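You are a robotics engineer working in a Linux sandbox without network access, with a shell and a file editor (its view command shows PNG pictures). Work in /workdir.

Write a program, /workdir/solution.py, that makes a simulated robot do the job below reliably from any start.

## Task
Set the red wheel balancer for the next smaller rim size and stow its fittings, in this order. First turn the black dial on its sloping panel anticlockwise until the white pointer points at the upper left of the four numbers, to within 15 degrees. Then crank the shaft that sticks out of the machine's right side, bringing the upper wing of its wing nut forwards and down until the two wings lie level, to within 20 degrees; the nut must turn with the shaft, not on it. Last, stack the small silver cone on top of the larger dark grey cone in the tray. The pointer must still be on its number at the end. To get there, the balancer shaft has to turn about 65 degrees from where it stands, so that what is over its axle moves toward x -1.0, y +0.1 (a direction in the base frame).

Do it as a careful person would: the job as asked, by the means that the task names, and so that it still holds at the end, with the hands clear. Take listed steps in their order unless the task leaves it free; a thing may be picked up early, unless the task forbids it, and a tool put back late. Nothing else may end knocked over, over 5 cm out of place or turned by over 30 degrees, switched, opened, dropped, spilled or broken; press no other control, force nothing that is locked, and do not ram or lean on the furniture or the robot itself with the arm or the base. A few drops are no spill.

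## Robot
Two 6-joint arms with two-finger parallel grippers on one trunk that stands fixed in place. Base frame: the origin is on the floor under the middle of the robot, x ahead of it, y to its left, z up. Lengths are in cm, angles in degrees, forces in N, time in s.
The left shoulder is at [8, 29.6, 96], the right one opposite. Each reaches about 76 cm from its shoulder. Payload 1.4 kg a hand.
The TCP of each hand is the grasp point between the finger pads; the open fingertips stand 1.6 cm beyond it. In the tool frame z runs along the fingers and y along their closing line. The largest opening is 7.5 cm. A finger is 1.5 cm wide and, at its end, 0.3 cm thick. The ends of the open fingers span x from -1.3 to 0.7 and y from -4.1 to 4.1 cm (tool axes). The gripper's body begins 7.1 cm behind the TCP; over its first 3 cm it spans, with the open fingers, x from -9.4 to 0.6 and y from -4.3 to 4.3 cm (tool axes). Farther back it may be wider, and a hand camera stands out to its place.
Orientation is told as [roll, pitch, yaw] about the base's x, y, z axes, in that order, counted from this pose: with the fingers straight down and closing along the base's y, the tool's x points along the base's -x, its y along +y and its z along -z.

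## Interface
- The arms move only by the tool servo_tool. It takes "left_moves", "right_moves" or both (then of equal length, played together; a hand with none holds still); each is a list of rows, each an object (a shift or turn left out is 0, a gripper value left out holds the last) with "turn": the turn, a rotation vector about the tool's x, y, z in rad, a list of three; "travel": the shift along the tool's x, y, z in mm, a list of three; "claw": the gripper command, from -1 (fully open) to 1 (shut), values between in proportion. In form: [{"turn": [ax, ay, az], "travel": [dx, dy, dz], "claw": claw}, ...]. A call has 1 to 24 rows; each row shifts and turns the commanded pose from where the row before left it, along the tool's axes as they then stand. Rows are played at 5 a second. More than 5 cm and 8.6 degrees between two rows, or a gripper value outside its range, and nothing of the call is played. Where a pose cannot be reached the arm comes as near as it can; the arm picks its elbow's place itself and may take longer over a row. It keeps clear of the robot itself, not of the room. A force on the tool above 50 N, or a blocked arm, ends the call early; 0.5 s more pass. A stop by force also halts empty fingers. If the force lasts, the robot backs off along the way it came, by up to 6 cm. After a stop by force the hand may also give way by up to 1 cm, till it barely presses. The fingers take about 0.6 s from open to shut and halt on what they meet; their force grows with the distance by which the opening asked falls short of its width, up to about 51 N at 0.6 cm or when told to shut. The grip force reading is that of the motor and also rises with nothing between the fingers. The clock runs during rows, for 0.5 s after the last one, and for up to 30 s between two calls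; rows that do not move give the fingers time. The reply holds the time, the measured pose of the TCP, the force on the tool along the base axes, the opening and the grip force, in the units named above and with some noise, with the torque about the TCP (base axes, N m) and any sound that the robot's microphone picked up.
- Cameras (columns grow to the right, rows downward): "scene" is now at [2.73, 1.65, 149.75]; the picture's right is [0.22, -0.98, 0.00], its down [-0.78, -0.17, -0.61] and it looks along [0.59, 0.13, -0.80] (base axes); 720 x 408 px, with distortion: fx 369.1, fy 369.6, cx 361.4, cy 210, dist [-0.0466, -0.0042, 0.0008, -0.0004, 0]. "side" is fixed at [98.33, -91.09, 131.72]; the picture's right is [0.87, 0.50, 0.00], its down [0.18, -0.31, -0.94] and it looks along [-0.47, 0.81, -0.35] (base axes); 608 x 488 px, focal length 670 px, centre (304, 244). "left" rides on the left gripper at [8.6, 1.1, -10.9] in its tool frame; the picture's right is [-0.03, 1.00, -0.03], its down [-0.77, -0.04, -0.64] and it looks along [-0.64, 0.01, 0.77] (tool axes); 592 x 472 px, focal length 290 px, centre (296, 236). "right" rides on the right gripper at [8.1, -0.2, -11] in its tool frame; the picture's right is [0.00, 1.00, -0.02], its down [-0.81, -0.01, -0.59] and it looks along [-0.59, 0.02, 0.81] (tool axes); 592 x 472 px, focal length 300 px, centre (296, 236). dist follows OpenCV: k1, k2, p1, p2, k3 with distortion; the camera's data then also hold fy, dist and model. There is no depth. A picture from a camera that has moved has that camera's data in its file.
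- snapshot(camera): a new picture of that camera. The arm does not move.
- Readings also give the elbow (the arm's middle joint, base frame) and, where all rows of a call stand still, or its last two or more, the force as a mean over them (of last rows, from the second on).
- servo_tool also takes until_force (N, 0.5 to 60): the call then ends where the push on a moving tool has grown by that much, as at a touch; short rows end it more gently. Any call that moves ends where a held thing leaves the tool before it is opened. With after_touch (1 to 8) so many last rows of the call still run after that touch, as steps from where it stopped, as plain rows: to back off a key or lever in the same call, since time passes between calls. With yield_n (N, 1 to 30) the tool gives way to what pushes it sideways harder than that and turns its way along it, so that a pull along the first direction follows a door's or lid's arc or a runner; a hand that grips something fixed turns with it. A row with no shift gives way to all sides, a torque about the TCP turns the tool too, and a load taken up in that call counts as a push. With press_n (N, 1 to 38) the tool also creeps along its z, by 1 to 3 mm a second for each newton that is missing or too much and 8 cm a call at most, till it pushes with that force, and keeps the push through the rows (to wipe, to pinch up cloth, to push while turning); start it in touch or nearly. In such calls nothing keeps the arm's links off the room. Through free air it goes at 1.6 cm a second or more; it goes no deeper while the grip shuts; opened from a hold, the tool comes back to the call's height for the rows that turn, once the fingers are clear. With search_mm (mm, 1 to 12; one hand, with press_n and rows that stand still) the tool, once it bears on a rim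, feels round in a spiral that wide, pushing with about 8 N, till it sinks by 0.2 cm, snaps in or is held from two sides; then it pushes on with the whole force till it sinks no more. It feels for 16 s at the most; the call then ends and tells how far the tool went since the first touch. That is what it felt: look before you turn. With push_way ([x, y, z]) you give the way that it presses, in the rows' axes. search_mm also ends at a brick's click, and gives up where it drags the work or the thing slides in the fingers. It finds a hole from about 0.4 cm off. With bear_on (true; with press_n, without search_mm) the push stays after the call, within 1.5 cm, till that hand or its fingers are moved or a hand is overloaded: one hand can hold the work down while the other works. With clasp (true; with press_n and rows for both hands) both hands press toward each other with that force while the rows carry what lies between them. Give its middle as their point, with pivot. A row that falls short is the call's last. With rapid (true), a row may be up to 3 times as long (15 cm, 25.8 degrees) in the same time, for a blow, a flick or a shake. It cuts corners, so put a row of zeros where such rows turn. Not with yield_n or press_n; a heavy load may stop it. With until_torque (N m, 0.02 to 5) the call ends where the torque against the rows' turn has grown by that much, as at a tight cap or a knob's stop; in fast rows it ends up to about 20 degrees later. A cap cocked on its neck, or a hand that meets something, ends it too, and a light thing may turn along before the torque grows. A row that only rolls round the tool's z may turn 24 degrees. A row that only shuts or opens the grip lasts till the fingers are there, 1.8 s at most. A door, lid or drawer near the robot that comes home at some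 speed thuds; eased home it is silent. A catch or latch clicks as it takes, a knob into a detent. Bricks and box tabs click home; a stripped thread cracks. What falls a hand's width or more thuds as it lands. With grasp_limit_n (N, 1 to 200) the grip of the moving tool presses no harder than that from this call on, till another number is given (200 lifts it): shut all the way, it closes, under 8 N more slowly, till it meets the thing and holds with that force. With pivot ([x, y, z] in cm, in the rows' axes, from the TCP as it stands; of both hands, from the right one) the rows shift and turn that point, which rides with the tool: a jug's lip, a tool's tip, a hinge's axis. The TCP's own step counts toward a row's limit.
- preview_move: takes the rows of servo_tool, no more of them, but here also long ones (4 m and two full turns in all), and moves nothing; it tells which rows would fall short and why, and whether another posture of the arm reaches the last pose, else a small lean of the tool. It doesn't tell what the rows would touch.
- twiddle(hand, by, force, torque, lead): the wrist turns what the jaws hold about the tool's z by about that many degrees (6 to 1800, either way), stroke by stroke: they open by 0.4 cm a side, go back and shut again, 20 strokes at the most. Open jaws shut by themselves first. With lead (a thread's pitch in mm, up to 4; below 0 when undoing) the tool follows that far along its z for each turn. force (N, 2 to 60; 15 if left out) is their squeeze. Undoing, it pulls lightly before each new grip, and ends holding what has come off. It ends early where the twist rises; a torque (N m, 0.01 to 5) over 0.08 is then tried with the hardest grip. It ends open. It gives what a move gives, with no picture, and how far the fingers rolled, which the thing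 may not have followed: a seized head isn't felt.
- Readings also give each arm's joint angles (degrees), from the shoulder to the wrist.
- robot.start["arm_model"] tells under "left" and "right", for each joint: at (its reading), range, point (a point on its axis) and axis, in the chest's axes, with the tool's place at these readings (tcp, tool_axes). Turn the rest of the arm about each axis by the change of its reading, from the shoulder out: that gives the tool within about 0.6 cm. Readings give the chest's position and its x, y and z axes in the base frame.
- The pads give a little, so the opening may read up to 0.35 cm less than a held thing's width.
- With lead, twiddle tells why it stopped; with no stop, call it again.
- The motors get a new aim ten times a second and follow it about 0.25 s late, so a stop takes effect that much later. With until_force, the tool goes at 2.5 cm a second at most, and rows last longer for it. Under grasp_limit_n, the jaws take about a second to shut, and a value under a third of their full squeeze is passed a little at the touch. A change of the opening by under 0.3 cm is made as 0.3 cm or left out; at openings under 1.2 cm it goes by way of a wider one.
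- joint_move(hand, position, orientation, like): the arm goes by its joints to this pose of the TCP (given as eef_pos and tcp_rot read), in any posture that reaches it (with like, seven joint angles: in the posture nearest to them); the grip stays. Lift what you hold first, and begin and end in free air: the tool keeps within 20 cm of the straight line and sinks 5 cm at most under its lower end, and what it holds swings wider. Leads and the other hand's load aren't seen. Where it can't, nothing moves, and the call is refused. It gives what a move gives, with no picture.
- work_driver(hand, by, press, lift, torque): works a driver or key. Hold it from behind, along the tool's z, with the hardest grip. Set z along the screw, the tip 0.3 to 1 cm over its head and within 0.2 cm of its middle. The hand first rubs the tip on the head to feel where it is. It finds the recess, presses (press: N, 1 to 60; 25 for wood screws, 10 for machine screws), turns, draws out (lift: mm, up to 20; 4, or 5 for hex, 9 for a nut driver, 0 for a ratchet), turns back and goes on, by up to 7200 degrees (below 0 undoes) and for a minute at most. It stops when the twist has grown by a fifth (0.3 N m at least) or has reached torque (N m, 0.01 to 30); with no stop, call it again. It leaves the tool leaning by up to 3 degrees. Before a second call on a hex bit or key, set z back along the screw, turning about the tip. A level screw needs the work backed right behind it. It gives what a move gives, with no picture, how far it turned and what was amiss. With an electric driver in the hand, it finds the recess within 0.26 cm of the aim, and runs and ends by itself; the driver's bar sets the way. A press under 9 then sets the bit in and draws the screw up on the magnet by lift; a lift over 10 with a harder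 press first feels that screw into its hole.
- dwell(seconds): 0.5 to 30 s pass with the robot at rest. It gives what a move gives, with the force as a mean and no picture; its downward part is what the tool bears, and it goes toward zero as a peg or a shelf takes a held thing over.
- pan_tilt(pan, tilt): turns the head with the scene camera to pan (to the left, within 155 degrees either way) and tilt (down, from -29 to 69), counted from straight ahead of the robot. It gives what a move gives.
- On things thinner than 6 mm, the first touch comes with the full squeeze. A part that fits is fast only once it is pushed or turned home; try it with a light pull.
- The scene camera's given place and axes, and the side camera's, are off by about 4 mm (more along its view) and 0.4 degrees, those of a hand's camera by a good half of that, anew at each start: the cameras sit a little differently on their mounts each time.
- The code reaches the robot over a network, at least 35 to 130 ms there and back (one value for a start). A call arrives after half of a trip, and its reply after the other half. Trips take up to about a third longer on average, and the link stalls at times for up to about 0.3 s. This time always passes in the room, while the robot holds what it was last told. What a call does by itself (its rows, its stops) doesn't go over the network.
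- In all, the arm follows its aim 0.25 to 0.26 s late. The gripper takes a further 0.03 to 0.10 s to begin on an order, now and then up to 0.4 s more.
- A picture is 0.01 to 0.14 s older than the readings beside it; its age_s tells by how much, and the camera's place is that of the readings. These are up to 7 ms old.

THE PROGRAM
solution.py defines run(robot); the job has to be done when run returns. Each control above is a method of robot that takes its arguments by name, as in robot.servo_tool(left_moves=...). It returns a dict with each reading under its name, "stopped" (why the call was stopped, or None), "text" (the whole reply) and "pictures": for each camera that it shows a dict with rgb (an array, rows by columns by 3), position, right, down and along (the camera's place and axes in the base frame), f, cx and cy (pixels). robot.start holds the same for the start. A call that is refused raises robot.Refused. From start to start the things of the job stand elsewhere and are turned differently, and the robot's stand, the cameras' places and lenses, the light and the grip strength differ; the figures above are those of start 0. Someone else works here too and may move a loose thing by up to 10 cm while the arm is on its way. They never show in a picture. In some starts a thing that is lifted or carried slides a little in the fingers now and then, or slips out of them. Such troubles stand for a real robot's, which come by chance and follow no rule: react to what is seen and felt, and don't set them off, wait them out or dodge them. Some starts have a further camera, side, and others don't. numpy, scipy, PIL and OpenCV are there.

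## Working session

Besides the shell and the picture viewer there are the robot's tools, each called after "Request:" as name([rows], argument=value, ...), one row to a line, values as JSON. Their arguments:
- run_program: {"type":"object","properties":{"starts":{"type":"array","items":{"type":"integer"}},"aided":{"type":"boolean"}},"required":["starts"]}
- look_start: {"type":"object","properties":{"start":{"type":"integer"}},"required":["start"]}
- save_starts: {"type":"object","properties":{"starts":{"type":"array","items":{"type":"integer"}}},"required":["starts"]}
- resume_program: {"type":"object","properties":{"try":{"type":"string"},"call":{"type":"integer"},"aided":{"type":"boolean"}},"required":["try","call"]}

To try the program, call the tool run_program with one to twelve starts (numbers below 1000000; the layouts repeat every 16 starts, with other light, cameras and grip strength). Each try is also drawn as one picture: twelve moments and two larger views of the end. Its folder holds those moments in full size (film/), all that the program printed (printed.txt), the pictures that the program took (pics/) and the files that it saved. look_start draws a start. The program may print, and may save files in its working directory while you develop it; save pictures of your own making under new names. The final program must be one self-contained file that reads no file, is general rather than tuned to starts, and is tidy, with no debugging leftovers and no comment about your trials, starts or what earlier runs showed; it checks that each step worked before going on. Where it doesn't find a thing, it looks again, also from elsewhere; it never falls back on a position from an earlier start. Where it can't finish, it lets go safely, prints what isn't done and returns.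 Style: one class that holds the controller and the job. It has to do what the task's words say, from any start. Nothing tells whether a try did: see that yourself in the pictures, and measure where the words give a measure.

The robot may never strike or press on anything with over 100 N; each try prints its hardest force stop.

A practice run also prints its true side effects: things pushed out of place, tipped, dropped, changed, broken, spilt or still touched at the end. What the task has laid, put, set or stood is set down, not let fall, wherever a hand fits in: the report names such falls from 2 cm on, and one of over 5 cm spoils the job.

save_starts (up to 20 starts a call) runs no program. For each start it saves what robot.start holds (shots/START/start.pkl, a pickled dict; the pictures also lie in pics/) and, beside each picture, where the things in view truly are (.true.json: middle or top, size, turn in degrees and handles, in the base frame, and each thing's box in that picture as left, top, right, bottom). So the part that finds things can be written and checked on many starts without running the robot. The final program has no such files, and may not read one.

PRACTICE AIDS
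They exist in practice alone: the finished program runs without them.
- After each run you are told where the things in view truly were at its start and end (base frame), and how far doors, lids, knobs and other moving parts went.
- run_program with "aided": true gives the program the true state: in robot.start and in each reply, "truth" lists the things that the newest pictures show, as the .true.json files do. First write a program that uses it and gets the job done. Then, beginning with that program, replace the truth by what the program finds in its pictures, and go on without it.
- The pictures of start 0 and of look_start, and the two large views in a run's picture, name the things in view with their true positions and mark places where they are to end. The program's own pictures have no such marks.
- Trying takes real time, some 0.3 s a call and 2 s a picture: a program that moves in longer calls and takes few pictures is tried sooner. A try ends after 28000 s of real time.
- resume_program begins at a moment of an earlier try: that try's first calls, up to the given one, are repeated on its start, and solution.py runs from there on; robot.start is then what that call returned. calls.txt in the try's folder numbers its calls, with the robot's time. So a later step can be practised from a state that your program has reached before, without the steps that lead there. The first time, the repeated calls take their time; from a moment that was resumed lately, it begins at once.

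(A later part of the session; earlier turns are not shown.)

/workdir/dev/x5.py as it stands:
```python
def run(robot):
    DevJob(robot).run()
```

```bash
cd /workdir && cat src/a_head.py
```

```text
"""Wheel balancer: set the rim-size dial, crank the shaft level, stack the cones.

The head camera finds the balancer by fitting a model of convex solids to the
edges in its picture. The hand cameras fit the same model and so tell where the
hands really are. Lengths are in cm, angles in degrees.

Machine frame: origin at the dial's foot, x toward the machine's back, y to its
left, z up; its lengths are those of a machine of scale 1.
"""
import itertools
from types import SimpleNamespace

import cv2
import numpy as np
from scipy.ndimage import uniform_filter1d
from scipy.spatial import ConvexHull
from scipy.spatial.transform import Rotation

# ------------------------------------------------------------------ geometry

AHEAD, LEFT, UP = np.eye(3)


def norm(v):
    return np.linalg.norm(v, axis=-1)


def unit(v):
    return np.asarray(v, float) / norm(v)[..., None]


def dot(a, b):
    return (a * b).sum(-1)


def spin(vector):
    """Rotation matrix of a rotation vector given in degrees."""
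    vector = np.asarray(vector, float)
    turn = Rotation.from_rotvec(vector.reshape(-1, 3), degrees=True)
    return turn.as_matrix().reshape(vector.shape + (3,))


def apply(matrix, vector):
    return np.einsum("...ij,...j->...i", matrix, vector)


def swing(start, toward, angle):
    """The direction `start` turned by `angle` toward the direction `toward`."""
    angle = np.radians(angle)[..., None]
    return np.cos(angle) * start + np.sin(angle) * toward


def tool_axes(z, y):
    """Tool orientation with the fingers along z, closing as nearly along y as can be."""
    x = unit(np.cross(y, z))
    z = np.broadcast_to(unit(z), x.shape)
    return np.stack([x, np.cross(z, x), z], -1)


def box(x, y, z):
    return np.array(list(itertools.product(x, y, z)), float)


def drum(profile, sides=24):
    """Corners of a body of revolution about z, from (z, radius) pairs."""
    ring = swing(AHEAD, LEFT, np.arange(sides) * 360 / sides)
    return np.concatenate([radius * ring + z * UP for z, radius in profile])


def solid(corners, colour=(np.nan,) * 3):
    """A convex solid. One without a colour hides things but offers no edges."""
    hull = ConvexHull(corners)
    return SimpleNamespace(corners=corners, hull=hull, colour=np.array(colour, float),
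                           planes=np.unique(hull.equations.round(5), axis=0))


def gap(solids, points):
    """Lower bound on the distance from each point to the nearest solid."""
    flat = points.reshape(-1, 3).T
    gaps = [(s.planes[:, :3] @ flat + s.planes[:, 3:]).max(0) for s in solids]
    return np.min(gaps, 0).reshape(points.shape[:-1])


def optimise(merit, mean, spread, rng, effort=100):
    """The parameters with the highest merit, and that merit, by a random search that narrows down."""
    best = np.array([mean], float)
    for share, count, keep in ((1, 20, 16), (.35, 6, 8), (.25, 4, 4), (.15, 3, 2), (.08, 3, 2), (.04, 2, 1)):
        tries = np.concatenate([best, rng.normal(rng.choice(best, count * effort), share * np.array(spread))])
        merits = merit(tries)
        best = tries[np.argsort(-merits)[:keep]]
    return best[0], merits.max()


# ---------------------------------------------------------------------- arms
# A posture is (azimuth, shoulder, elbow, wrist pitch, wrist yaw, roll).

HANDS = ("left", "right")
MIRROR = {"left": -1, "right": 1}
MOUNT = {"left": np.array([6., 30, 96]), "right": np.array([6., -30, 96])}
SHOULDER_OUT, UPPER_ARM, FOREARM, WRIST, PALM, TCP_ASIDE = 2, 26.4, 25.23, 7.4, 16.63, 4.4
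STRAIGHT, NEARLY_STRAIGHT = 13.76, 24    # elbow readings: the stretched arm, and the most that is asked of it
ELBOW_LAG = 4.5                  # how far a stretching elbow trails its command
FOLD = np.array([0, -.49, 1, -.51, 0, 0])    # bends the elbow and keeps the hand's direction
LIMITS = np.array([[-148, -88, 18, -88, -88, -118], [148, 118, 175, 88, 88, 118]])
PARK = {hand: np.array([-65. * MIRROR[hand], -18, 95, 75, 0, 0]) for hand in HANDS}
OPEN, FINGERTIP = 7.5, 1.6
BEAM = box((-7.5, 15.6), (-43.7, 43.7), (78.5, 85.4))
TRUNK = [solid(BEAM), solid(box((-4, 14), (-8.5, 8.5), (0, 80))), solid(box((-7, 4), (-4, 4), (80, 165)))]
# Outline of one finger as the hand camera sees it (tool axes, y from its pad).
FINGER_OUTLINE = np.array([(-3.44, -.07, -2.63), (-.55, -.07, 1.46), (.56, -.07, 1.43),
                           (.59, .23, 1.59), (.83, .64, -1.61), (.94, 1.7, -4.43)])
# Arm faults: six joint offsets, shift and lean of the mount, sag of three joints.
FAULT_MEAN = np.array([0.] * 11 + [.3, .5, .6])
FAULT_SPREAD = np.array([1.2, 1.5, 1.5, 3.5, 3, 3, 1.5, 1.2, .8, .6, .6, .4, .6, .6])


def chain(hand, q):
    """TCP, tool axes, joint places and joint axes of postures q."""
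    azimuth, shoulder, elbow, pitch, yaw, roll = np.moveaxis(np.asarray(q, float), -1, 0)
    out = swing(AHEAD, LEFT, azimuth)
    across = np.cross(UP, out)
    along = swing(UP, out, shoulder + elbow + pitch)
    under = np.cross(across, along)
    z = swing(along, across, yaw)
    x = swing(under, np.cross(z, under), roll)
    links = [0 * out, SHOULDER_OUT * out, UPPER_ARM * swing(UP, out, shoulder),
             FOREARM * swing(UP, out, shoulder + elbow - STRAIGHT), WRIST * along, 0 * out]
    places = MOUNT[hand] + np.cumsum(np.stack(links, -2), -2)
    axes = np.stack([UP + 0 * out, across, across, across, -under, z], -2)
    return places[..., 5, :] + PALM * z + TCP_ASIDE * x, np.stack([x, np.cross(z, x), z], -1), places, axes


def inverse(hand, tcp, axes, least_elbow=NEARLY_STRAIGHT):
    """Postures that read as the given poses; the arm is stretched toward what it cannot reach."""
    x, z = axes[..., 0], axes[..., 2]
    hub = tcp - TCP_ASIDE * x - PALM * z - MOUNT[hand]
    azimuth = np.arctan2(hub[..., 1], hub[..., 0])
    out = swing(AHEAD, LEFT, np.degrees(azimuth))
    lean = (np.arctan2(dot(z, out), z[..., 2])) % (2 * np.pi)
    far = dot(hub, out) - SHOULDER_OUT - WRIST * np.sin(lean)
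    high = hub[..., 2] - WRIST * np.cos(lean)
    bend = np.arccos(np.clip((far ** 2 + high ** 2 - UPPER_ARM ** 2 - FOREARM ** 2) / (2 * UPPER_ARM * FOREARM), -1, 1))
    bend = np.maximum(bend, np.radians(least_elbow - STRAIGHT))
    shoulder = np.arctan2(far, high) - np.arctan2(FOREARM * np.sin(bend), UPPER_ARM + FOREARM * np.cos(bend))
    elbow = bend + np.radians(STRAIGHT)
    yaw = np.arcsin(np.clip(dot(z, np.cross(UP, out)), -1, 1))
    under = swing(out, -UP, np.degrees(lean))
    roll = np.arctan2(dot(x, np.cross(z, under)), dot(x, under))
    return np.degrees(np.stack([azimuth, shoulder, elbow, lean - shoulder - elbow, yaw, roll], -1))


def slack(q):
    """How far postures keep from their nearest joint limit."""
    return np.minimum(q - LIMITS[0], LIMITS[1] - q).min(-1)


def fault_effect(hand, q):
    """Matrix that turns the arm's faults into the shift and turn of its TCP."""
    tcp, _, places, axes = chain(hand, q)
    tcp = tcp[..., None, :]
    joints = np.concatenate([np.radians(np.cross(axes, tcp - places)), axes], -1)
    frame = np.eye(3) + 0 * tcp
    shift = np.concatenate([frame, 0 * frame], -1)
    lean = np.concatenate([np.radians(np.cross(frame, tcp - MOUNT[hand])), frame], -1)[..., :2, :]
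    far = dot(np.concatenate([places[..., 1:5, :], tcp], -2), np.cross(axes[..., 1:2, :], UP))
    loads = far @ np.array([[-3.3, 1.2, .9, .8, .4], [0, -2.1, .9, .8, .4], [0, 0, -3.6, 2.4, 1.2]]).T / 50
    return np.concatenate([joints, shift, lean, joints[..., 1:4, :] * loads[..., None]], -2).swapaxes(-1, -2)


def hand_balls(width):
    """Balls (x, y, z, radius in tool axes) that fill the hand; the first two are the fingertips."""
    finger = np.array([(.1, .2, 1.1, .5), (-.4, .2, -.2, .8), (0, .4, -2, .8), (-2.6, .4, -2.7, .8), (-.5, 1.2, -4.5, 1.2),
                       (-4.4, .8, -4.6, 1.3), (-4.4, 2.8, -6.3, 1.3), (-1, 2.8, -6.5, 1.3), (-8, 1, -6.3, 1.4)])
    fingers = ((finger + [0, width / 2, 0, 0])[:, None] * [[1, 1, 1, 1], [1, -1, 1, 1]]).reshape(-1, 4)
    body = [(x, y, -7.9, 1.5) for x in (-.5, -3.1, -5.7, -8.3) for y in (-3.7, 3.7)]
    wrist = [(-7.8, 0, -10.3, 2.4), (-4.4, 0, -11, 3), (-4.4, 0, -14, 3), (-4.4, 0, -17, 3.3)]
    camera = [(9, 0, -12.2, 2.3), (5.5, 0, -12.3, 1), (2, 0, -12.3, 1)]
    return np.concatenate([fingers, body, wrist, camera])


def hand_hulls(width):
    """Corners (tool axes) of the solids that the hand hides from its own camera."""
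    finger = np.concatenate([box((-.9, .9), (-.25, .6), (1.9,)), box((-9.6, .9), (-.25, 4.3), (-7, -5))]) + width / 2 * LEFT
    return [box((-9.6, .8), (-5, 5), (-9, -6.5)), finger, finger * [1, -1, 1]]


# ------------------------------------------------------------------- machine

ROOM, BLACK, RED, GREY = (130, 125, 115), (25, 25, 25), (190, 25, 25), (125, 127, 115)
WHITE, GREEN, YELLOW = (225, 222, 220), (35, 150, 75), (220, 175, 25)
PANEL_UP, PANEL_OUT = swing(AHEAD, UP, 42), swing(UP, -AHEAD, 42)
PANEL = np.array([PANEL_UP, LEFT, PANEL_OUT])
DIAL_HEIGHT = 93
KNOB_RADIUS, KNOB_HEIGHT = 1.6, 2.3
UPPER_LEFT = 40                  # the number's place, anticlockwise from the dial's top
AXLE = np.array([-26.67, 0, -21.7])
WING = ((3, -46.4), (7.3, -47.45), (11.9, -49.3))    # (radius, y) along a wing
WING_AT_REST, LEVEL = 25, 90     # angles of the upper wing
WING_AT_HAND = np.array([-1.3, 0, 2])   # where the shut fingers push it, in tool axes
TRAY_FLOOR = -6.72
TRAY_MIDDLE = np.array([-32, 3, TRAY_FLOOR])
SMALL = SimpleNamespace(profile=((0, 3.6), (1, 3.6), (3.5, 2.35), (3.5, 1.82)), height=3.5, tones=(135, 240), tint=.13)
LARGE = SimpleNamespace(profile=((0, 4.4), (1.2, 4.4), (4, 2.93), (4, 1.8)), height=4, tones=(50, 120), tint=.19)
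HOVER = 1.2                      # room between the two cones while the small one is carried


def on_shaft(*profile):
    return drum(profile) @ np.array([UP, AHEAD, LEFT]) + AXLE


def wing_point(angle, radius):
    """A point on the wing that leans `angle` from upright toward the machine's front."""
    radius = np.asarray(radius, float)[..., None]
    return AXLE + radius * swing(UP, -AHEAD, angle) + np.interp(radius, *zip(*WING)) * LEFT


def wings(angle):
    """The four straight pieces of the two wings."""
    return [solid(np.concatenate([wing_point(a, radius) + drum([(0, .85)], 10) @ spin(a * LEFT) for radius, _ in ends]), BLACK)
            for a in (angle, angle + 180) for ends in (WING[:2], WING[1:])]


KNOB = solid(drum([(-.15, 1.7), (KNOB_HEIGHT, KNOB_RADIUS)]) @ PANEL, BLACK)
DUSTER = solid(np.concatenate([box((-30, -12), (-8, 16), (TRAY_FLOOR,)), box((-27, -16), (-6, 11), (1.9,))]))
BALANCER = [
    solid(box((-44.71, 14.22), (-12.35, 35.97), (-94, -13.21)), RED),            # body
    solid(box((-50.36, 16.58), (-14.4, 43.56), (-13.21, -7.38)), BLACK),         # cap
    solid(box((-50.38, -9.23), (-14.52, 45.32), (-7.38, -6.07)), BLACK),         # tray
    solid(np.concatenate([box((-7.78, 16.58), (-14.4, 17.16), (-7.38,)),
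                          box((8.26, 16.58), (-14.4, 17.16), (7.06,))]), BLACK),  # console
    solid(box((-7.14, 11), (17.16, 38.59), (-7.38, 8.87)), RED),                 # pedestal
    solid(box((-9.89, 13), (13.65, 41.02), (8.87, 10.87)), BLACK),               # its top
    solid(box((-7.19, -7.14), (23.58, 34.11), (-2.04, 6.93)), WHITE),            # its label
    solid(box((-4, 2), (3.5, 52), (19.2, 55))),                                  # monitor
    solid(box((-7.95, 7.49), (-14.58, 8.22), (-.23, -.18)) @ PANEL, GREY),       # panel
    solid(drum([(-.18, 3.73), (-.15, 3.73)], 32) @ PANEL, WHITE),                # dial scale
    solid((drum([(.4, 1.2), (1.31, 1.2)]) + [-2.11, -10.86, 0]) @ PANEL, GREEN),
    solid((drum([(.4, 1.2), (1.31, 1.2)]) + [4.82, -10.86, 0]) @ PANEL, YELLOW),
    solid(on_shaft((-12.35, 3.24), (-21.63, 3.24)), BLACK),
    solid(on_shaft((-21.63, 2.16), (-42.89, 2.16)), BLACK),
    solid(on_shaft((-27.68, 3.07), (-29.66, 5.58), (-33.97, 5.58)), BLACK),
    solid(on_shaft((-33.97, 8.7), (-35.33, 8.7)), BLACK),                        # flange
    solid(on_shaft((-35.33, 6.13), (-39.11, 6.13), (-41.7, 4.09)), BLACK),
    solid(on_shaft((-42.89, 3.46), (-47.48, 3.46)), BLACK),                      # nut
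    solid(on_shaft((-47.48, 1.85), (-53.7, 1.85))),                              # bare end
]
SURROUNDINGS = [solid(box((8, 60), (-75, -22), (-30, 90))), solid(box((9, 14), (-24, -13), (-24, -16))),
                solid(box((-90, 40), (62, 90), (-95, 90))),                      # hood, its hinge, wall
                solid(box((-4, 6.7), (-12.8, -8.9), (0, 2.2)) @ PANEL)]          # a guard over the buttons
WING_SWEEP = solid(on_shaft((-45.5, 8), (-48, 12.5), (-50, 12.5)))
TRAY_LOAD = solid(box((-50, -25), (-14, 45), (TRAY_FLOOR, -2.5)))


# -------------------------------------------------------------------- vision

def make_view(picture):
    """A picture with its camera. Its tones are evened out so that edges in the dark count too."""
    axes = np.array([picture["right"], picture["down"], picture["along"]]).T
    return SimpleNamespace(
        eye=np.array(picture["position"], float), axes=Rotation.from_matrix(axes).as_matrix(),
        focal=np.array([picture["f"], picture.get("fy", picture["f"])]),
        centre=np.array([picture["cx"], picture["cy"]]) - .5, dist=np.array(picture.get("dist", np.zeros(5))),
        image=16 * np.sqrt(np.asarray(picture["rgb"], np.float32) + 6))


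def placed(view, eye, axes):
    return SimpleNamespace(**{**vars(view), "eye": eye, "axes": axes})


def project(view, points):
    local = (points - view.eye) @ view.axes
    flat = local[..., :2] / np.maximum(local[..., 2:], 1e-3)
    if view.dist.any():
        k1, k2, p1, p2, k3 = view.dist
        r2 = np.minimum(dot(flat, flat), 3)[..., None]
        skew = np.array([p2, p1])
        flat = flat * (1 + r2 * (k1 + r2 * (k2 + r2 * k3)) + 2 * (flat @ skew)[..., None]) + r2 * skew
    return flat * view.focal + view.centre


def blur(image, sigma):
    return cv2.GaussianBlur(image, (0, 0), sigma)


def sample(image, pixels):
    grid = pixels.reshape(-1, pixels.shape[-2], 2).astype(np.float32)
    values = cv2.remap(image, grid, None, cv2.INTER_LINEAR, borderMode=cv2.BORDER_REPLICATE)
    return values.reshape(pixels.shape[:-1] + image.shape[2:])


def in_picture(image, pixels, border=3):
    return ((pixels > border) & (pixels < np.array(image.shape[1::-1]) - 1 - border)).all(-1)


def first_hit(solids, eye, rays):
    """Index of the solid that each ray meets first, or -1."""
    nearest, index = np.full(rays.shape[:-1], np.inf), np.full(rays.shape[:-1], -1)
    for k, s in enumerate(solids):
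        rate = rays @ s.planes[:, :3].T
        at = -(s.planes[:, :3] @ eye + s.planes[:, 3]) / np.where(rate == 0, 1e-12, rate)
        enter, leave = np.where(rate < 0, at, 0).max(-1), np.where(rate >= 0, at, np.inf).min(-1)
        hit = (0 < enter) & (enter < np.minimum(leave, nearest))
        nearest[hit], index[hit] = enter[hit], k
    return index


def outline(solids, eye, step):
    """Visible contour points, `step` radians apart: places, tangents, outward normals, colour steps."""
    parts = []
    for k, s in enumerate(solids):
        if np.isnan(s.colour[0]):
            continue
        front = s.hull.equations @ np.append(eye, 1) > 0
        face, corner = np.nonzero(front[:, None] & ~front[s.hull.neighbors])
        a, b = (s.corners[s.hull.simplices[face, (corner + i) % 3]] for i in (1, 2))
        lengths = norm(unit(a - eye) - unit(b - eye))
        starts = np.append(0, np.cumsum(lengths))
        at = np.arange(step / 2, starts[-1], step)
        edge = np.searchsorted(starts, at) - 1
        points = a[edge] + (b - a)[edge] * ((at - starts[edge]) / lengths[edge])[:, None]
        tangents = unit(b - a)[edge]
        outward = unit(np.cross(tangents, points - eye))
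        outward *= np.sign(dot(points - s.corners.mean(0), outward))[:, None]
        parts.append((points, tangents, outward, np.full(len(at), k)))
    points, tangents, outward, owner = map(np.concatenate, zip(*parts))
    colours = np.array([s.colour for s in solids] + [ROOM])
    inner, close, farther = (first_hit(solids, eye, unit(points - eye) + side * outward) for side in (-.0008, .0008, .006))
    change = colours[close] - colours[owner]
    good = (inner == owner) & (norm(change) > 30) & (colours[close] == colours[farther]).all(1)
    return np.stack([points[good], tangents[good], outward[good], unit(change[good])])


def edge_pixels(draw, x, edges):
    """Pixels and outward normals of the edges, as draw(x, points) shows them."""
    points, tangents, outward = edges[:3]
    pixels = draw(x, points)
    normals = unit(draw(x, points + .05 * tangents) - pixels + 1e-12)[..., ::-1] * [1, -1]
    return pixels, normals * np.sign(dot(draw(x, points + .05 * outward) - pixels, normals))[..., None]


def pixel_rates(draw, x, points):
    """Derivatives of the points' pixels by each parameter."""
    return (draw(x + 1e-3 * np.eye(len(x)), points) - draw(x, points)) / 1e-3


def nearest_edges(image, pixels, normals, changes, reach):
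    """Offset along each normal to the best colour step within reach, and its weight."""
    steps = np.arange(-reach - 1, reach + 2.)
    profile = dot(sample(image, pixels[:, None] + steps[:, None] * normals[:, None]), changes[:, None])
    slope = (profile[:, 2:] - profile[:, :-2]) / 2
    peak = (slope[:, 1:-1] >= slope[:, 2:]) & (slope[:, 1:-1] > slope[:, :-2])
    merit = peak * np.sqrt(slope[:, 1:-1].clip(0)) * np.exp(-.7 * (steps[2:-2] / reach) ** 2)
    best = merit.argmax(1)
    before, top, after = (slope[np.arange(len(pixels)), best + i] for i in range(3))
    found = (merit.max(1) > 0) & in_picture(image, pixels)
    offset = steps[best + 2] + .5 * (before - after) / np.minimum(before - 2 * top + after, -1e-6)
    return offset * found, ((top - 3) / 12).clip(0, 1) * found


def refine(image, draw, edges, x, mean, cov, reaches):
    """Pull parameters x onto the picture's edges, given their prior mean and covariance."""
    prior = np.linalg.inv(cov)
    for reach in reaches:
        pixels, normals = edge_pixels(draw, x, edges)
        offset, weight = nearest_edges(image, pixels, normals, edges[3], reach)
        rates = dot(pixel_rates(draw, x, edges[0]), normals)
        step = np.zeros(len(x))
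        for share in (1, .7, .5, .5):
            weighted = rates * weight * (1 - ((offset - step @ rates) / (share * reach)) ** 2).clip(0) ** 2 / 4
            step = np.linalg.solve(weighted @ rates.T + prior, weighted @ offset + prior @ (mean - x))
        x = x + step
    matched = weight @ (np.abs(offset - step @ rates) < 1.3)
    return SimpleNamespace(x=x, information=weighted @ rates.T, matched=matched,
                           share=matched / max(in_picture(image, pixels).sum(), 1))


def search(image, draw, edges, mean, cov, rng, tries=2500):
    """A few distinct parameter sets whose edges roughly fit the picture, coarse to fine."""
    edges = edges[:, ::max(1, edges.shape[1] // 200)]
    rates = pixel_rates(draw, mean, edges[0]).reshape(len(mean), -1)
    metric = rates @ rates.T / edges.shape[1]
    guesses = rng.multivariate_normal(mean, cov, tries)
    for width, keep in ((9, 20), (6, 20), (4, 20), (2.5, 5)):
        soft = blur(image, .6 * width)
        pixels, normals = edge_pixels(draw, guesses, edges)
        change = dot(sample(soft, pixels + width * normals) - sample(soft, pixels - width * normals), edges[3])
        merit = np.where(in_picture(image, pixels), np.tanh(change / 60), .2).mean(1)
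        best = []
        for guess in guesses[np.argsort(-merit)[:400]]:
            if len(best) < keep and all((guess - b) @ metric @ (guess - b) > width ** 2 for b in best):
                best.append(guess)
        scatter = np.linalg.inv(metric * len(mean) / (1.2 * width) ** 2 + 3 * np.linalg.inv(cov))
        guesses = np.concatenate([best, np.repeat(best, 50, 0) + rng.multivariate_normal(0 * mean, scatter, 50 * len(best))])
    return best


def fit_model(image, draw, edges_at, mean, cov, rng):
    """Best fit of a model whose visible edges are edges_at(x); None if too little of it shows."""
    def shown(x, border):
        edges = edges_at(x)
        return edges[:, in_picture(image, draw(x, edges[0]), border)]

    sharp = blur(image, .8)
    edges = shown(mean, -30)
    if edges.shape[1] < 40:
        return None
    rough = max((refine(sharp, draw, edges, x, mean, cov, (8, 5, 3)) for x in search(image, draw, edges, mean, cov, rng)),
                key=lambda fit: fit.matched)
    edges = shown(rough.x, 0)
    return refine(sharp, draw, edges, rough.x, mean, 9 * cov, (6, 4, 3, 3)) if edges.shape[1] >= 40 else None


def fit_balancer(view, x, spread, rng):
    """Fit the balancer's (x, y, z, yaw, scale in percent) to a view of the head camera."""
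    def draw(x, points):
        axes = spin(x[..., 3:4] * UP) * x[..., 4, None, None] / 100
        return project(view, x[..., None, :3] + points @ axes.swapaxes(-1, -2))

    def edges_at(x):
        def local(points):
            return (points - x[:3]) @ spin(x[3] * UP) * 100 / x[4]
        return outline(BALANCER + [KNOB, DUSTER, solid(local(BEAM))], local(view.eye), 4 / view.focal[0])

    # The machine may be shifted, swung about the robot, or larger along with its whole workplace.
    modes = np.array([[1, 0, 0, 0, 0], [0, 1, 0, 0, 0], [0, 0, 1, 0, 0],
                      [*np.radians(np.cross(UP, x[:3])), 1, 0], [*x[:3] / x[4], 0, 1]]) * np.array(spread)[:, None]
    return fit_model(view.image, draw, edges_at, x, modes.T @ modes, rng)


def pointer_angle(view):
    """Angle of the dial's pointer, anticlockwise from the top; None if it doesn't show."""
    angles = np.arange(-180., 180)
    along, across = swing(PANEL_UP, LEFT, angles)[:, None, None], swing(LEFT, -PANEL_UP, angles)[:, None, None]
    radii, asides = np.arange(0, 2.05, .1)[:, None, None], np.arange(-.8, .81, .04)[:, None]
    patch = sample(blur(view.image, .8).mean(-1), project(view, (KNOB_HEIGHT + .15) * PANEL_OUT + radii * along + asides * across))
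    bands = uniform_filter1d(patch, 5, axis=2)
    ridge = bands[..., 7:-7] - np.maximum(bands[..., :-14], bands[..., 14:])
    bars = uniform_filter1d(ridge, 13, axis=1)[:, 6:-6].max((1, 2))
    bars = uniform_filter1d(bars, 9, mode="wrap")
    return angles[bars.argmax()] if bars.max() > 12 else None


def wing_angle(view, guess, rng):
    """Angle of the wing that stands near `guess`; None if the wings don't show."""
    def draw(x, points):
        return project(view, AXLE + points @ spin(x[..., :1] * LEFT)) + x[..., None, 1:]

    def edges_at(x):
        edges = outline(BALANCER + wings(x[0]) + view.robot, view.eye, 2 / view.focal[0])
        edges[0] -= AXLE
        return edges[:, (edges[0, :, 1] < -44) & (norm(edges[0, :, ::2]) > 4)] @ spin(-x[0] * LEFT)

    fit = fit_model(view.image, draw, edges_at, np.array([guess, 0., 0]), np.diag([25., 2, 2]) ** 2, rng)
    print('wing', fit and (fit.x, round(fit.matched), round(fit.share, 2)), file=open('log.txt', 'a'))  # DEV
    return fit.x[0] if fit and fit.matched > 20 and fit.share > .3 else None


def cone_edges(cone, eye, x):
    """Ends of short pieces of the outline, top rim and bore of cones x = (foot, size)."""
    feet, sizes = x[:, None, :3], x[:, None, 3:]
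    heights, radii = np.transpose(cone.profile)
    sight = (eye - feet) / sizes
    toward, far = unit(sight * [1, 1, 0]), norm(sight[..., :2])
    slope = (radii[1] - radii[2]) / (heights[2] - heights[1])
    # How far round, from the side that faces the eye, the foot and the flank can be seen.
    foot, flank = (np.degrees(np.arccos(np.clip((radii[1] - s * (sight[..., 2] - heights[1])) / far, -1, 1))) for s in (0, slope))
    stretches = ((0, foot, 0, 0, 8), (foot, foot, 0, 1, 2), (foot, flank, 1, 1, 3), (flank, flank, 1, 2, 4),
                 (0, 180, 2, 2, 10), (0, 180, 3, 3, 9))
    pieces = []
    for first, last, low, high, count in stretches:
        at = ((np.arange(count)[:, None] + [.45, .55]) / count).ravel()
        height, radius = (np.interp(low + at * (high - low), range(4), values)[:, None] for values in (heights, radii))
        pieces += [radius * swing(toward, side * np.cross(UP, toward), first + at * (last - first)) + height * UP for side in (-1, 1)]
    return feet + sizes * np.concatenate(pieces, 1)


def cone_merit(view, cone, width):
    """A function that tells how well cones (foot, size) fit the picture's edges, `width` pixels wide; 1 at best."""
    soft = blur(view.image, .7 * width)
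    hidden = np.ones(soft.shape[:2], np.float32)
    hidden[4:-4, 4:-4] = 0
    for part in view.robot[1:]:
        cv2.fillConvexPoly(hidden, cv2.convexHull(project(view, part.corners).clip(-3000, 3000).astype(np.int32)), 1)

    def merit(x):
        ends = project(view, cone_edges(cone, view.eye, x))
        pixels, along = (ends[:, 1::2] + ends[:, ::2]) / 2, width * unit(ends[:, 1::2] - ends[:, ::2] + 1e-9)
        across, lengthwise = (np.abs((sample(soft, pixels + step) - sample(soft, pixels - step)).mean(-1))
                              for step in (along[..., ::-1] * [1, -1], along))
        edge = (across - 2 * lengthwise).clip(0) / (across + 3) + .04 * np.log1p(across / 3)
        # Its flank has to be grey, and as light or dark as it should be.
        toward = unit((view.eye - x[:, None, :3]) * [1, 1, 0])
        flank = project(view, x[:, None, :3] + cone.height * (.87 * swing(toward, np.cross(UP, toward), np.arange(-60, 61, 30)) + .64 * UP))
        colour = sample(soft, flank).mean(1)
        tone, tint = colour.mean(1), np.ptp(colour, axis=1) / colour.max(1)
        unlike = .005 * np.abs(tone - tone.clip(*cone.tones)) + 1.5 * (tint - cone.tint).clip(0)
        return np.where(sample(hidden, pixels) > 0, .25, edge).mean(1) - unlike * (sample(hidden, flank) == 0).mean(1)
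    return merit


def find_cone(view, cone, near, reach, rng, size=1., rise=0.):
    """The cone within `reach` of a place: its foot, size and merit. With rise, its height is sought, not its size."""
    pixel = norm(near - view.eye) / view.focal[0]
    steps = np.arange(-reach, reach + .01, max(.22, 1.2 * pixel))
    levels = np.arange(-rise, rise + .01, .3)
    tries = np.array(np.meshgrid(steps, steps, levels, size)).reshape(4, -1).T + [*near, 0]
    tries = tries[gap([TRAY_LOAD], tries[:, :3]) < 12]
    merit = cone_merit(view, cone, max(1.3, .18 / pixel))
    merits = np.concatenate([merit(part) for part in np.array_split(tries, 1 + len(tries) // 2000)])
    merit = cone_merit(view, cone, max(1.1, .08 / pixel))
    for keep, spread, count in ((20, .15, 1000), (6, .1, 400), (2, .05, 300)):
        tries = rng.choice(tries[np.argsort(-merits)[:keep]], count)
        tries += rng.normal(0, spread, (count, 4)) * [1, 1, rise > 0, .15 * (rise == 0)]
        merits = merit(tries)
    best = tries[merits.argmax()]
    return SimpleNamespace(foot=best[:3], size=best[3], merit=merits.max())


def is_raised(cone):
    return cone.foot[2] > TRAY_FLOOR + LARGE.height / 2
```

```bash
cd /workdir && cat src/b_ctl.py src/f_run.py; cat dev/off.py; cat mk.sh; cat x5.py
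```

```text
# ----------------------------------------------------------------------- job

class BalancerJob:
    """Drives the robot through the job. A step that cannot be done raises RuntimeError."""

    def __init__(self, robot):
        self.robot = robot
        self.readings = robot.start
        self.rng = np.random.default_rng(0)
        self.origin = self.heading = self.scale = None
        self.loads = [WING_SWEEP, TRAY_LOAD]
        self.held_fast = None        # a hand that would take the cone along if it left
        self.sightings = {hand: [] for hand in HANDS}
        self.faults = {hand: FAULT_MEAN for hand in HANDS}
        self.camera_shift = {hand: self.find_camera_shift(hand) for hand in HANDS}
        for hand in HANDS:
            # Pointing straight down, a hand is read within some millimetres.
            self.sightings[hand].append((self.posture(hand), np.zeros(6), np.diag([.6] * 3 + [20] * 3) ** 2))

    # Frames and readings.

    def to_base(self, points):
        return self.origin + self.scale * np.asarray(points) @ self.heading.T

    def to_machine(self, points):
        return (points - self.origin) @ self.heading / self.scale

    def read_pose(self, hand):
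        turn = Rotation.from_euler("xyz", self.readings[hand + "_tcp_rot"], degrees=True)
        return np.array(self.readings[hand + "_eef_pos"]), turn.as_matrix() * [-1, 1, -1]

    def posture(self, hand):
        return inverse(hand, *self.read_pose(hand), STRAIGHT)

    def width(self, hand):
        return self.readings[hand + "_gripper_width"]

    def true_pose(self, hand, q=None):
        """Where the TCP really is in postures q, or now."""
        q = self.posture(hand) if q is None else q
        tcp, axes, _, _ = chain(hand, q)
        error = fault_effect(hand, q) @ self.faults[hand]
        return tcp + error[..., :3], spin(error[..., 3:]) @ axes

    def solve(self, hand, tcp, axes):
        """Postures that really bring the TCP to the given poses."""
        q = inverse(hand, tcp, axes)
        for _ in range(3):
            error = fault_effect(hand, q) @ self.faults[hand]
            q = inverse(hand, tcp - error[..., :3], spin(-error[..., 3:]) @ axes)
        return q

    # Looking.

    def find_camera_shift(self, hand):
        """How far the hand's camera sits from its told place, by the outline of the fingers."""
        tcp, axes = self.read_pose(hand)
        view = make_view(self.robot.snapshot(camera=hand)["pictures"][hand])
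        view = placed(view, (view.eye - tcp) @ axes, axes.T @ view.axes)
        at = np.concatenate([np.linspace(.05, .95, 10), [1.3, 1.7, 2.3, 2.7], np.linspace(3.05, 4.95, 16)])
        sides = np.diff(FINGER_OUTLINE, axis=0)[at.astype(int)]
        points = FINGER_OUTLINE[at.astype(int)] + (at % 1)[:, None] * sides + self.width(hand) / 2 * LEFT
        points, sides = (np.concatenate([a, a * [1, -1, 1]]) for a in (points, unit(sides)))
        shift = np.zeros(3)
        for width, spread in ((2.5, 1), (1.5, .3), (1, .1), (1, .04)):
            soft = blur(view.image, .8 * width)
            shifts = shift + self.rng.normal(0, spread, (1200, 3)) * [.2, .2, .5] @ view.axes.T
            pixels = project(view, points - shifts[:, None])
            normals = unit(project(view, points + .05 * sides - shifts[:, None]) - pixels)[..., ::-1] * [width, -width]
            change = norm(sample(soft, pixels + normals) - sample(soft, pixels - normals))
            shift = shifts[np.sqrt(change + 4).mean(1).argmax()]
        return shift

    def estimate_faults(self, hand, q):
        """Fit the arm's faults to its sightings, above all those near posture q. Returns their covariance."""
        information = np.diag(FAULT_SPREAD ** -2)
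        pull = information @ FAULT_MEAN
        for seen_at, error, cov in self.sightings[hand]:
            doubt = .06 + .25 * min(1, np.abs(seen_at - q).max() / 50)
            effect = fault_effect(hand, seen_at)
            weighted = effect.T @ np.linalg.inv(cov + np.diag([doubt] * 3 + [2 * doubt] * 3) ** 2)
            information, pull = information + weighted @ effect, pull + weighted @ error
        self.faults[hand] = np.linalg.solve(information, pull)
        return np.linalg.inv(information)

    def glance(self, hand):
        """A view of the hand's camera in the machine frame; view.robot holds the solids in its way."""
        view = make_view(self.robot.snapshot(camera=hand)["pictures"][hand])
        tcp, axes = self.read_pose(hand)
        view.in_hand = placed(view, (view.eye - tcp) @ axes + self.camera_shift[hand], axes.T @ view.axes)
        return self.carried(hand, view, *self.true_pose(hand))

    def carried(self, hand, view, tcp, axes):
        """The view in the machine frame, if the hand has the given pose."""
        view = placed(view, self.to_machine(tcp + axes @ view.in_hand.eye), self.heading.T @ axes @ view.in_hand.axes)
        hulls = [BEAM] + [tcp + hull @ axes.T for hull in hand_hulls(self.width(hand))]
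        view.robot = [solid(self.to_machine(hull)) for hull in hulls]
        return view

    def look(self, hand):
        """Like glance, but first learn from the balancer's edges where the hand really is."""
        view = self.glance(hand)
        q = self.posture(hand)
        tcp, axes = self.read_pose(hand)

        def draw(x, points):
            return project(view.in_hand, (self.to_base(points) - tcp - x[..., None, :3]) @ spin(x[..., 3:]) @ axes)

        def view_at(x):
            return self.carried(hand, view, tcp + x[:3], spin(x[3:]) @ axes)

        def edges_at(x):
            moved = view_at(x)
            return outline(BALANCER + [KNOB, DUSTER] + moved.robot, moved.eye, 4 / view.focal[0])

        effect = fault_effect(hand, q)
        cov = effect @ self.estimate_faults(hand, q) @ effect.T + np.diag([.25] * 3 + [.5] * 3) ** 2
        fit = fit_model(view.image, draw, edges_at, effect @ self.faults[hand], cov, self.rng)
        view.located = bool(fit and fit.matched * fit.share > 28 and fit.share > .45)
        self.fit = fit  # DEV
        if view.located:
            self.sightings[hand].append((q, fit.x, np.linalg.inv(fit.information + .01 * np.eye(6))))
            self.estimate_faults(hand, q)
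        return view_at(effect @ self.faults[hand])

    # Moving.

    def servo(self, hand, rows, **options):
        """Play rows; False if they were stopped."""
        for first in range(0, len(rows), 24):
            self.readings = self.robot.servo_tool(**{hand + "_moves": rows[first:first + 24]}, **options)
            if self.readings["stopped"]:
                return False
        return True

    def play(self, hand, path, step=4., **options):
        """Shift the hand's command as the path of postures does, by `step` cm a row at most."""
        rows = []
        for a, b in zip(path, path[1:]):
            lag = ELBOW_LAG * FOLD * (max(a[2], b[2]) < 47)      # it matters only near full stretch
            for count in itertools.count(1):
                tcp, axes, _, _ = chain(hand, np.linspace(a, b, count + 1) - lag)
                back = axes[:-1].swapaxes(1, 2)
                travel, turn = apply(back, np.diff(tcp, axis=0)), Rotation.from_matrix(back @ axes[1:]).as_rotvec()
                if norm(travel).max() < step and norm(turn).max() < np.radians(8.4) and np.abs(b - a).max() < 12 * count:
                    break
            rows += [{"travel": (10 * t).tolist(), "turn": w.tolist()} for t, w in zip(travel, turn)]
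        return self.servo(hand, rows + [{}], **options)

    def go(self, hand, *postures, **options):
        """Move from where the hand is read through the postures."""
        return self.play(hand, [self.posture(hand), *np.clip(postures, *LIMITS)], **options)

    def creep(self, hand, postures, **options):
        """Go to one posture after another, so that each move makes up for what the last fell short."""
        return all(self.go(hand, q, **options) for q in postures)

    def shift(self, hand, by, **options):
        tcp, axes = self.true_pose(hand)
        return self.go(hand, *(self.solve(hand, tcp + share * by, axes) for share in (.5, 1)), **options)

    def grip(self, hand, width, force=200):
        self.servo(hand, [{"claw": float(1 - 2 * width / OPEN)}, {}, {}], grasp_limit_n=force)
        return self.width(hand)

    def free_elbow(self, hand):
        """An elbow that was pressed past straight cannot draw the hand back. Stretched, it comes round as the wrist bends."""
        for _ in range(7):
            if self.readings[hand + "_joint angles"][3] > STRAIGHT:
                return
            self.log('  FLIPPED', self.readings[hand + "_joint angles"], self.state(hand))  # DEV
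            q = self.posture(hand)
            q += (STRAIGHT + ELBOW_LAG - q[2]) * FOLD
            self.play(hand, [q + 14 * FOLD, q])
            self.play(hand, [q, q + [0, -2.5, 0, 6, 0, 0]])
        raise RuntimeError(f"the {hand} elbow stays overstretched")

    def clearance(self, hand, q, width, others, skip=0):
        """Free room round the arm in postures q, leaving out the first `skip` balls of the hand."""
        tcp, axes = self.true_pose(hand, q)
        _, _, places, joint_axes = chain(hand, q)
        _, shoulder, elbow, wrist, hub, _ = np.moveaxis(places, -2, 0)
        over = joint_axes[..., 4, :]
        arm = ([shoulder + t * (elbow - shoulder) for t in (.5, .75, 1)] + [elbow + t * (wrist - elbow) for t in (.2, .4, .6, .8, 1)]
               + [hub + 6.3 * over, (wrist + hub) / 2 + 3 * over, (wrist + hub) / 2 + 7.3 * over])
        balls = hand_balls(width)[skip:]
        centres = np.concatenate([tcp[..., None, :] + balls[:, :3] @ axes.swapaxes(-1, -2), np.stack(arm, -2)], -2)
        radii = np.append(balls[:, 3], [4, 4, 5.5, 5, 4.5, 4, 3.5, 3.5, 4.5, 4, 3])
        machine = self.scale * gap(BALANCER + SURROUNDINGS + others, self.to_machine(centres))
        return (np.minimum(machine, gap(TRUNK, centres)) - radii).min(-1)

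    def find_way(self, hand, goal):
        """A posture by way of which the hand gets to its goal through free air."""
        start, width, others = self.posture(hand), self.width(hand), [KNOB, DUSTER] + self.loads
        need = min(4, self.clearance(hand, np.array([start, goal]), width, others).min() - .3)

        def lack(via):
            way = np.concatenate([np.linspace(start, via, 16), np.linspace(via, goal, 16)])
            away = np.minimum(np.abs(way - start).max(-1), np.abs(way - goal).max(-1))
            wanted = np.minimum(4, need + .08 * (away - 15).clip(0))
            return (wanted - self.clearance(hand, way, width, others)).max(0).clip(0)

        def merit(via):
            return 20 * np.minimum(slack(via), 3) - 100 * lack(via) - norm(via - start) - norm(via - goal)

        via = (start + goal) / 2
        if lack(via) > 0:
            via, _ = optimise(merit, via, [35] * 6, self.rng, effort=15)
        if lack(via) > max(need / 4, 0):
            raise RuntimeError(f"there is no free way for the {hand} arm")
        return via

    def travel(self, hand, goal):
        """Take the hand to a posture. A pose out of reach ends a move early; the hand then goes on from there."""
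        goal = np.clip(goal, *LIMITS)
        for _ in range(3):
            self.free_elbow(hand)
            if not self.go(hand, self.find_way(hand, goal), goal):
                break
            if norm(self.read_pose(hand)[0] - chain(hand, goal)[0]) < 4:
                return
            self.log('  NOT ARRIVED', self.posture(hand), goal)  # DEV
        raise RuntimeError(f"the {hand} arm was stopped on its way")

    def clear_the_view(self):
        """Lift both hands off the work and swing them to the sides."""
        for hand in HANDS:
            tcp, axes = self.read_pose(hand)
            outward = unit((tcp - MOUNT[hand]) * [1, 1, 0])
            raised = inverse(hand, np.append(tcp[:2], max(tcp[2], 104)), spin(25 * np.cross(outward, UP)) @ axes)
            if not self.go(hand, raised, PARK[hand]):
                raise RuntimeError(f"the {hand} arm was stopped on its way")

    # The whole job.

    def check_pointer(self):
        """Read the pointer once more, from well above the stacked cones."""
        plan = max((self.plan_dial(hand) for hand in HANDS), key=lambda option: option.merit)
        places = np.array([self.knob_posture(plan, 0, *off) for off in ((9, 7), (12, 10), (9, 13), (14, 14))])
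        for q in places[self.clearance(plan.hand, places, self.width(plan.hand), self.loads) > 2]:
            self.travel(plan.hand, q)
            view = self.look(plan.hand)
            angle = pointer_angle(view) if view.located else None
            self.keep(view, 'check'); self.log('check', angle, round(200 - self.T['rim size dial']['now'] - 80) if self.T else '')  # DEV
            if angle is not None and abs(angle - UPPER_LEFT) < 13:
                self.travel(plan.hand, PARK[plan.hand])
                return
        raise RuntimeError("the pointer is not seen on its number")

    def let_go(self):
        """Loosen each hand that is at the work, draw it back and park it."""
        for hand in HANDS:
            if self.origin is not None and hand != self.held_fast and np.abs(self.posture(hand) - PARK[hand]).max() > 15:
                self.grip(hand, min(self.width(hand) + 1, OPEN))
                self.shift(hand, 3 * UP - 4 * self.true_pose(hand)[1][:, 2], step=1)
                self.travel(hand, PARK[hand])

    def run(self):
        steps = [("setting the dial", self.set_dial), ("cranking the shaft", self.crank_shaft),
                 ("stacking the cones", self.stack_cones), ("checking the pointer", self.check_pointer)]
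        try:
            self.clear_the_view()
            self.find_balancer()
            while steps:
                steps[0][1]()
                del steps[0]
        except (RuntimeError, self.robot.Refused) as trouble:
            print(f"Stopped, since {trouble}. Not done: {', '.join(name for name, _ in steps)}.")
            try:
                self.let_go()
            except (RuntimeError, self.robot.Refused) as trouble:
                print(f"The hands are not parked, since {trouble}.")
import sys,glob,json,time,pickle; sys.path.insert(0,'/workdir/dev')
from summ import truth
from lib import machine_from_truth
from mont import mont
exec(''.join(open(f).read() for f in sorted(glob.glob('/workdir/src/[a-y]_*.py'))))
np.set_printoptions(precision=1,suppress=True,linewidth=200)
def lv(png):
    d=json.load(open(png[:-4]+'.json')); d['rgb']=cv2.imread(png)[...,::-1].copy(); return make_view(d)
def job(st):
    j=BalancerJob.__new__(BalancerJob); j.rng=np.random.default_rng(0); j.origin,j.heading,j.scale=machine_from_truth(truth(st%16)); j.faults={h:FAULT_MEAN for h in HANDS}; j.loads=[WING_SWEEP,TRAY_LOAD]; return j
def toimg(v): return ((((v.image/16)**2-6).clip(0,255)/255)**.7*255).astype(np.uint8)[...,::-1].copy()
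def lk(f):
    d=pickle.load(open(f,'rb')); v=SimpleNamespace(**d['view']); v.image=16*np.sqrt(v.image.astype(np.float32)+6)
    v.robot=[solid(c) for c in getattr(v,'handc',[])]; return v,d
def dots(im,px,col=(0,255,0)):
    for p in px.reshape(-1,2):
        if np.abs(p).max()<5000: cv2.circle(im,(int(round(p[0]*4)),int(round(p[1]*4))),3,col,-1,cv2.LINE_AA,2)
    return im
import re
def cone_truth(f,d):
    j=job(int(re.search(r'start(\d+)',f)[1])); T=d['T']
    return {n:(j.to_machine(np.array([*T[n]['centre'][:2],T[n]['centre'][2]-T[n]['size'][2]/2])),T[n]['size'][0]/j.scale/2/c.profile[0][1],T[n]['tilt']) for n,c in (('small',SMALL),('big',LARGE))}
#!/bin/sh
# usage: mk.sh experiment.py
cat /workdir/src/[a-y]_*.py /workdir/dev/devjob.py /workdir/dev/$1 > /workdir/solution.pycat: x5.py: No such file or directory
```

```bash
cd /workdir && python3 -c "
from PIL import Image
ims=[Image.open(f'runs/049_start103/pics/{n}_right.png') for n in (122,151,154,156)]
W,H=ims[0].size
o=Image.new('RGB',(2*W,2*H))
for i,m in enumerate(ims): o.paste(m,((i%2)*W,(i//2)*H))
o.save('/tmp/w103.png')"; grep -h "^wing" runs/04[0-9]_*/log.txt runs/039_*/log.txt | head -80
```

```text
wing (array([23.6, -3.3, -2.4]), 134, np.float64(0.79))
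wing (array([96.2,  0.7, -2.6]), 28, np.float64(0.19))
wing (array([93.8, -0.7, -2.8]), 42, np.float64(0.27))
wing (array([94.9, -1. , -2.4]), 22, np.float64(0.15))
wing (array([25.4,  0.1,  0.7]), 42, np.float64(0.82))
wing (array([92.7, -1.5, -0.8]), 58, np.float64(0.34))
wing (array([22.7, -3. , -3.5]), 56, np.float64(0.68))
wing (array([90.8,  2.7, -3.7]), 44, np.float64(0.28))
wing (array([92.5,  4.1, -2.6]), 53, np.float64(0.3))
wing (array([25.6,  0.6,  1.4]), 45, np.float64(0.59))
wing (array([91.4,  0.7,  0.3]), 65, np.float64(0.5))
wing (array([25.1,  0.4, -0.3]), 60, np.float64(0.79))
wing (array([92.5, -2.4, -1.1]), 73, np.float64(0.37))
wing (array([24.8,  0.6,  0.3]), 59, np.float64(0.67))
wing (array([95.3,  1.1, -0.8]), 124, np.float64(0.86))
wing (array([24.7, -0.6, -0.5]), 135, np.float64(0.79))
wing (array([86.8, -1. , -0.8]), 103, np.float64(0.58))
wing (array([24.4,  0.2, -0.5]), 81, np.float64(0.83))
wing (array([89.4,  0.1, -0.6]), 114, np.float64(0.77))
wing (array([25.3, -0. , -0.4]), 42, np.float64(0.89))
wing (array([95.4, -0.9, -0.8]), 60, np.float64(0.35))
wing (array([24.2,  1.6,  0.6]), 137, np.float64(0.77))
wing (array([90.8,  3.3,  2.9]), 43, np.float64(0.29))
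wing (array([94.1, -1.1, -3.1]), 60, np.float64(0.37))
wing (array([24.9,  0.3,  1.1]), 76, np.float64(0.84))
wing (array([92.5, -0.9, -0. ]), 124, np.float64(0.68))
wing (array([25. , -0.9,  0.3]), 68, np.float64(0.55))
wing (array([39.3, -6.2,  5.2]), 51, np.float64(0.41))
wing (array([39. , -0.9, -0.5]), 59, np.float64(0.51))
wing (array([39.2, -0.6, -0.2]), 57, np.float64(0.49))
wing (array([25. , -0.6, -0.3]), 94, np.float64(0.59))
wing (array([40.3,  0.8,  0.7]), 89, np.float64(0.62))
wing (array([39.9,  0.4,  0.1]), 91, np.float64(0.61))
wing (array([40.3,  1.1,  1.3]), 97, np.float64(0.67))
wing (array([24. , -1. , -2.3]), 48, np.float64(0.51))
wing (array([93.5, -1.3, -2.1]), 80, np.float64(0.55))
wing (array([25.7,  0.9,  0.2]), 81, np.float64(0.59))
wing (array([41.5,  1.4,  0.4]), 85, np.float64(0.68))
wing (array([41.4,  1.6,  1. ]), 82, np.float64(0.69))
wing (array([40.7, -0.1, -0.5]), 80, np.float64(0.68))
wing (array([25.3,  0.9,  3. ]), 55, np.float64(0.64))
wing (array([88. , -3. ,  2.9]), 49, np.float64(0.34))
wing (array([24. ,  2.4, -0.3]), 87, np.float64(0.88))
wing (array([89. , -1.9,  2.7]), 49, np.float64(0.28))
wing (array([93.8, -2.5, -7.8]), 47, np.float64(0.22))
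wing (array([87.8,  2.3,  2.1]), 62, np.float64(0.39))
wing (array([24. , -0.3, -0.9]), 77, np.float64(0.75))
wing (array([90.3,  1.4, -0.7]), 57, np.float64(0.44))
```

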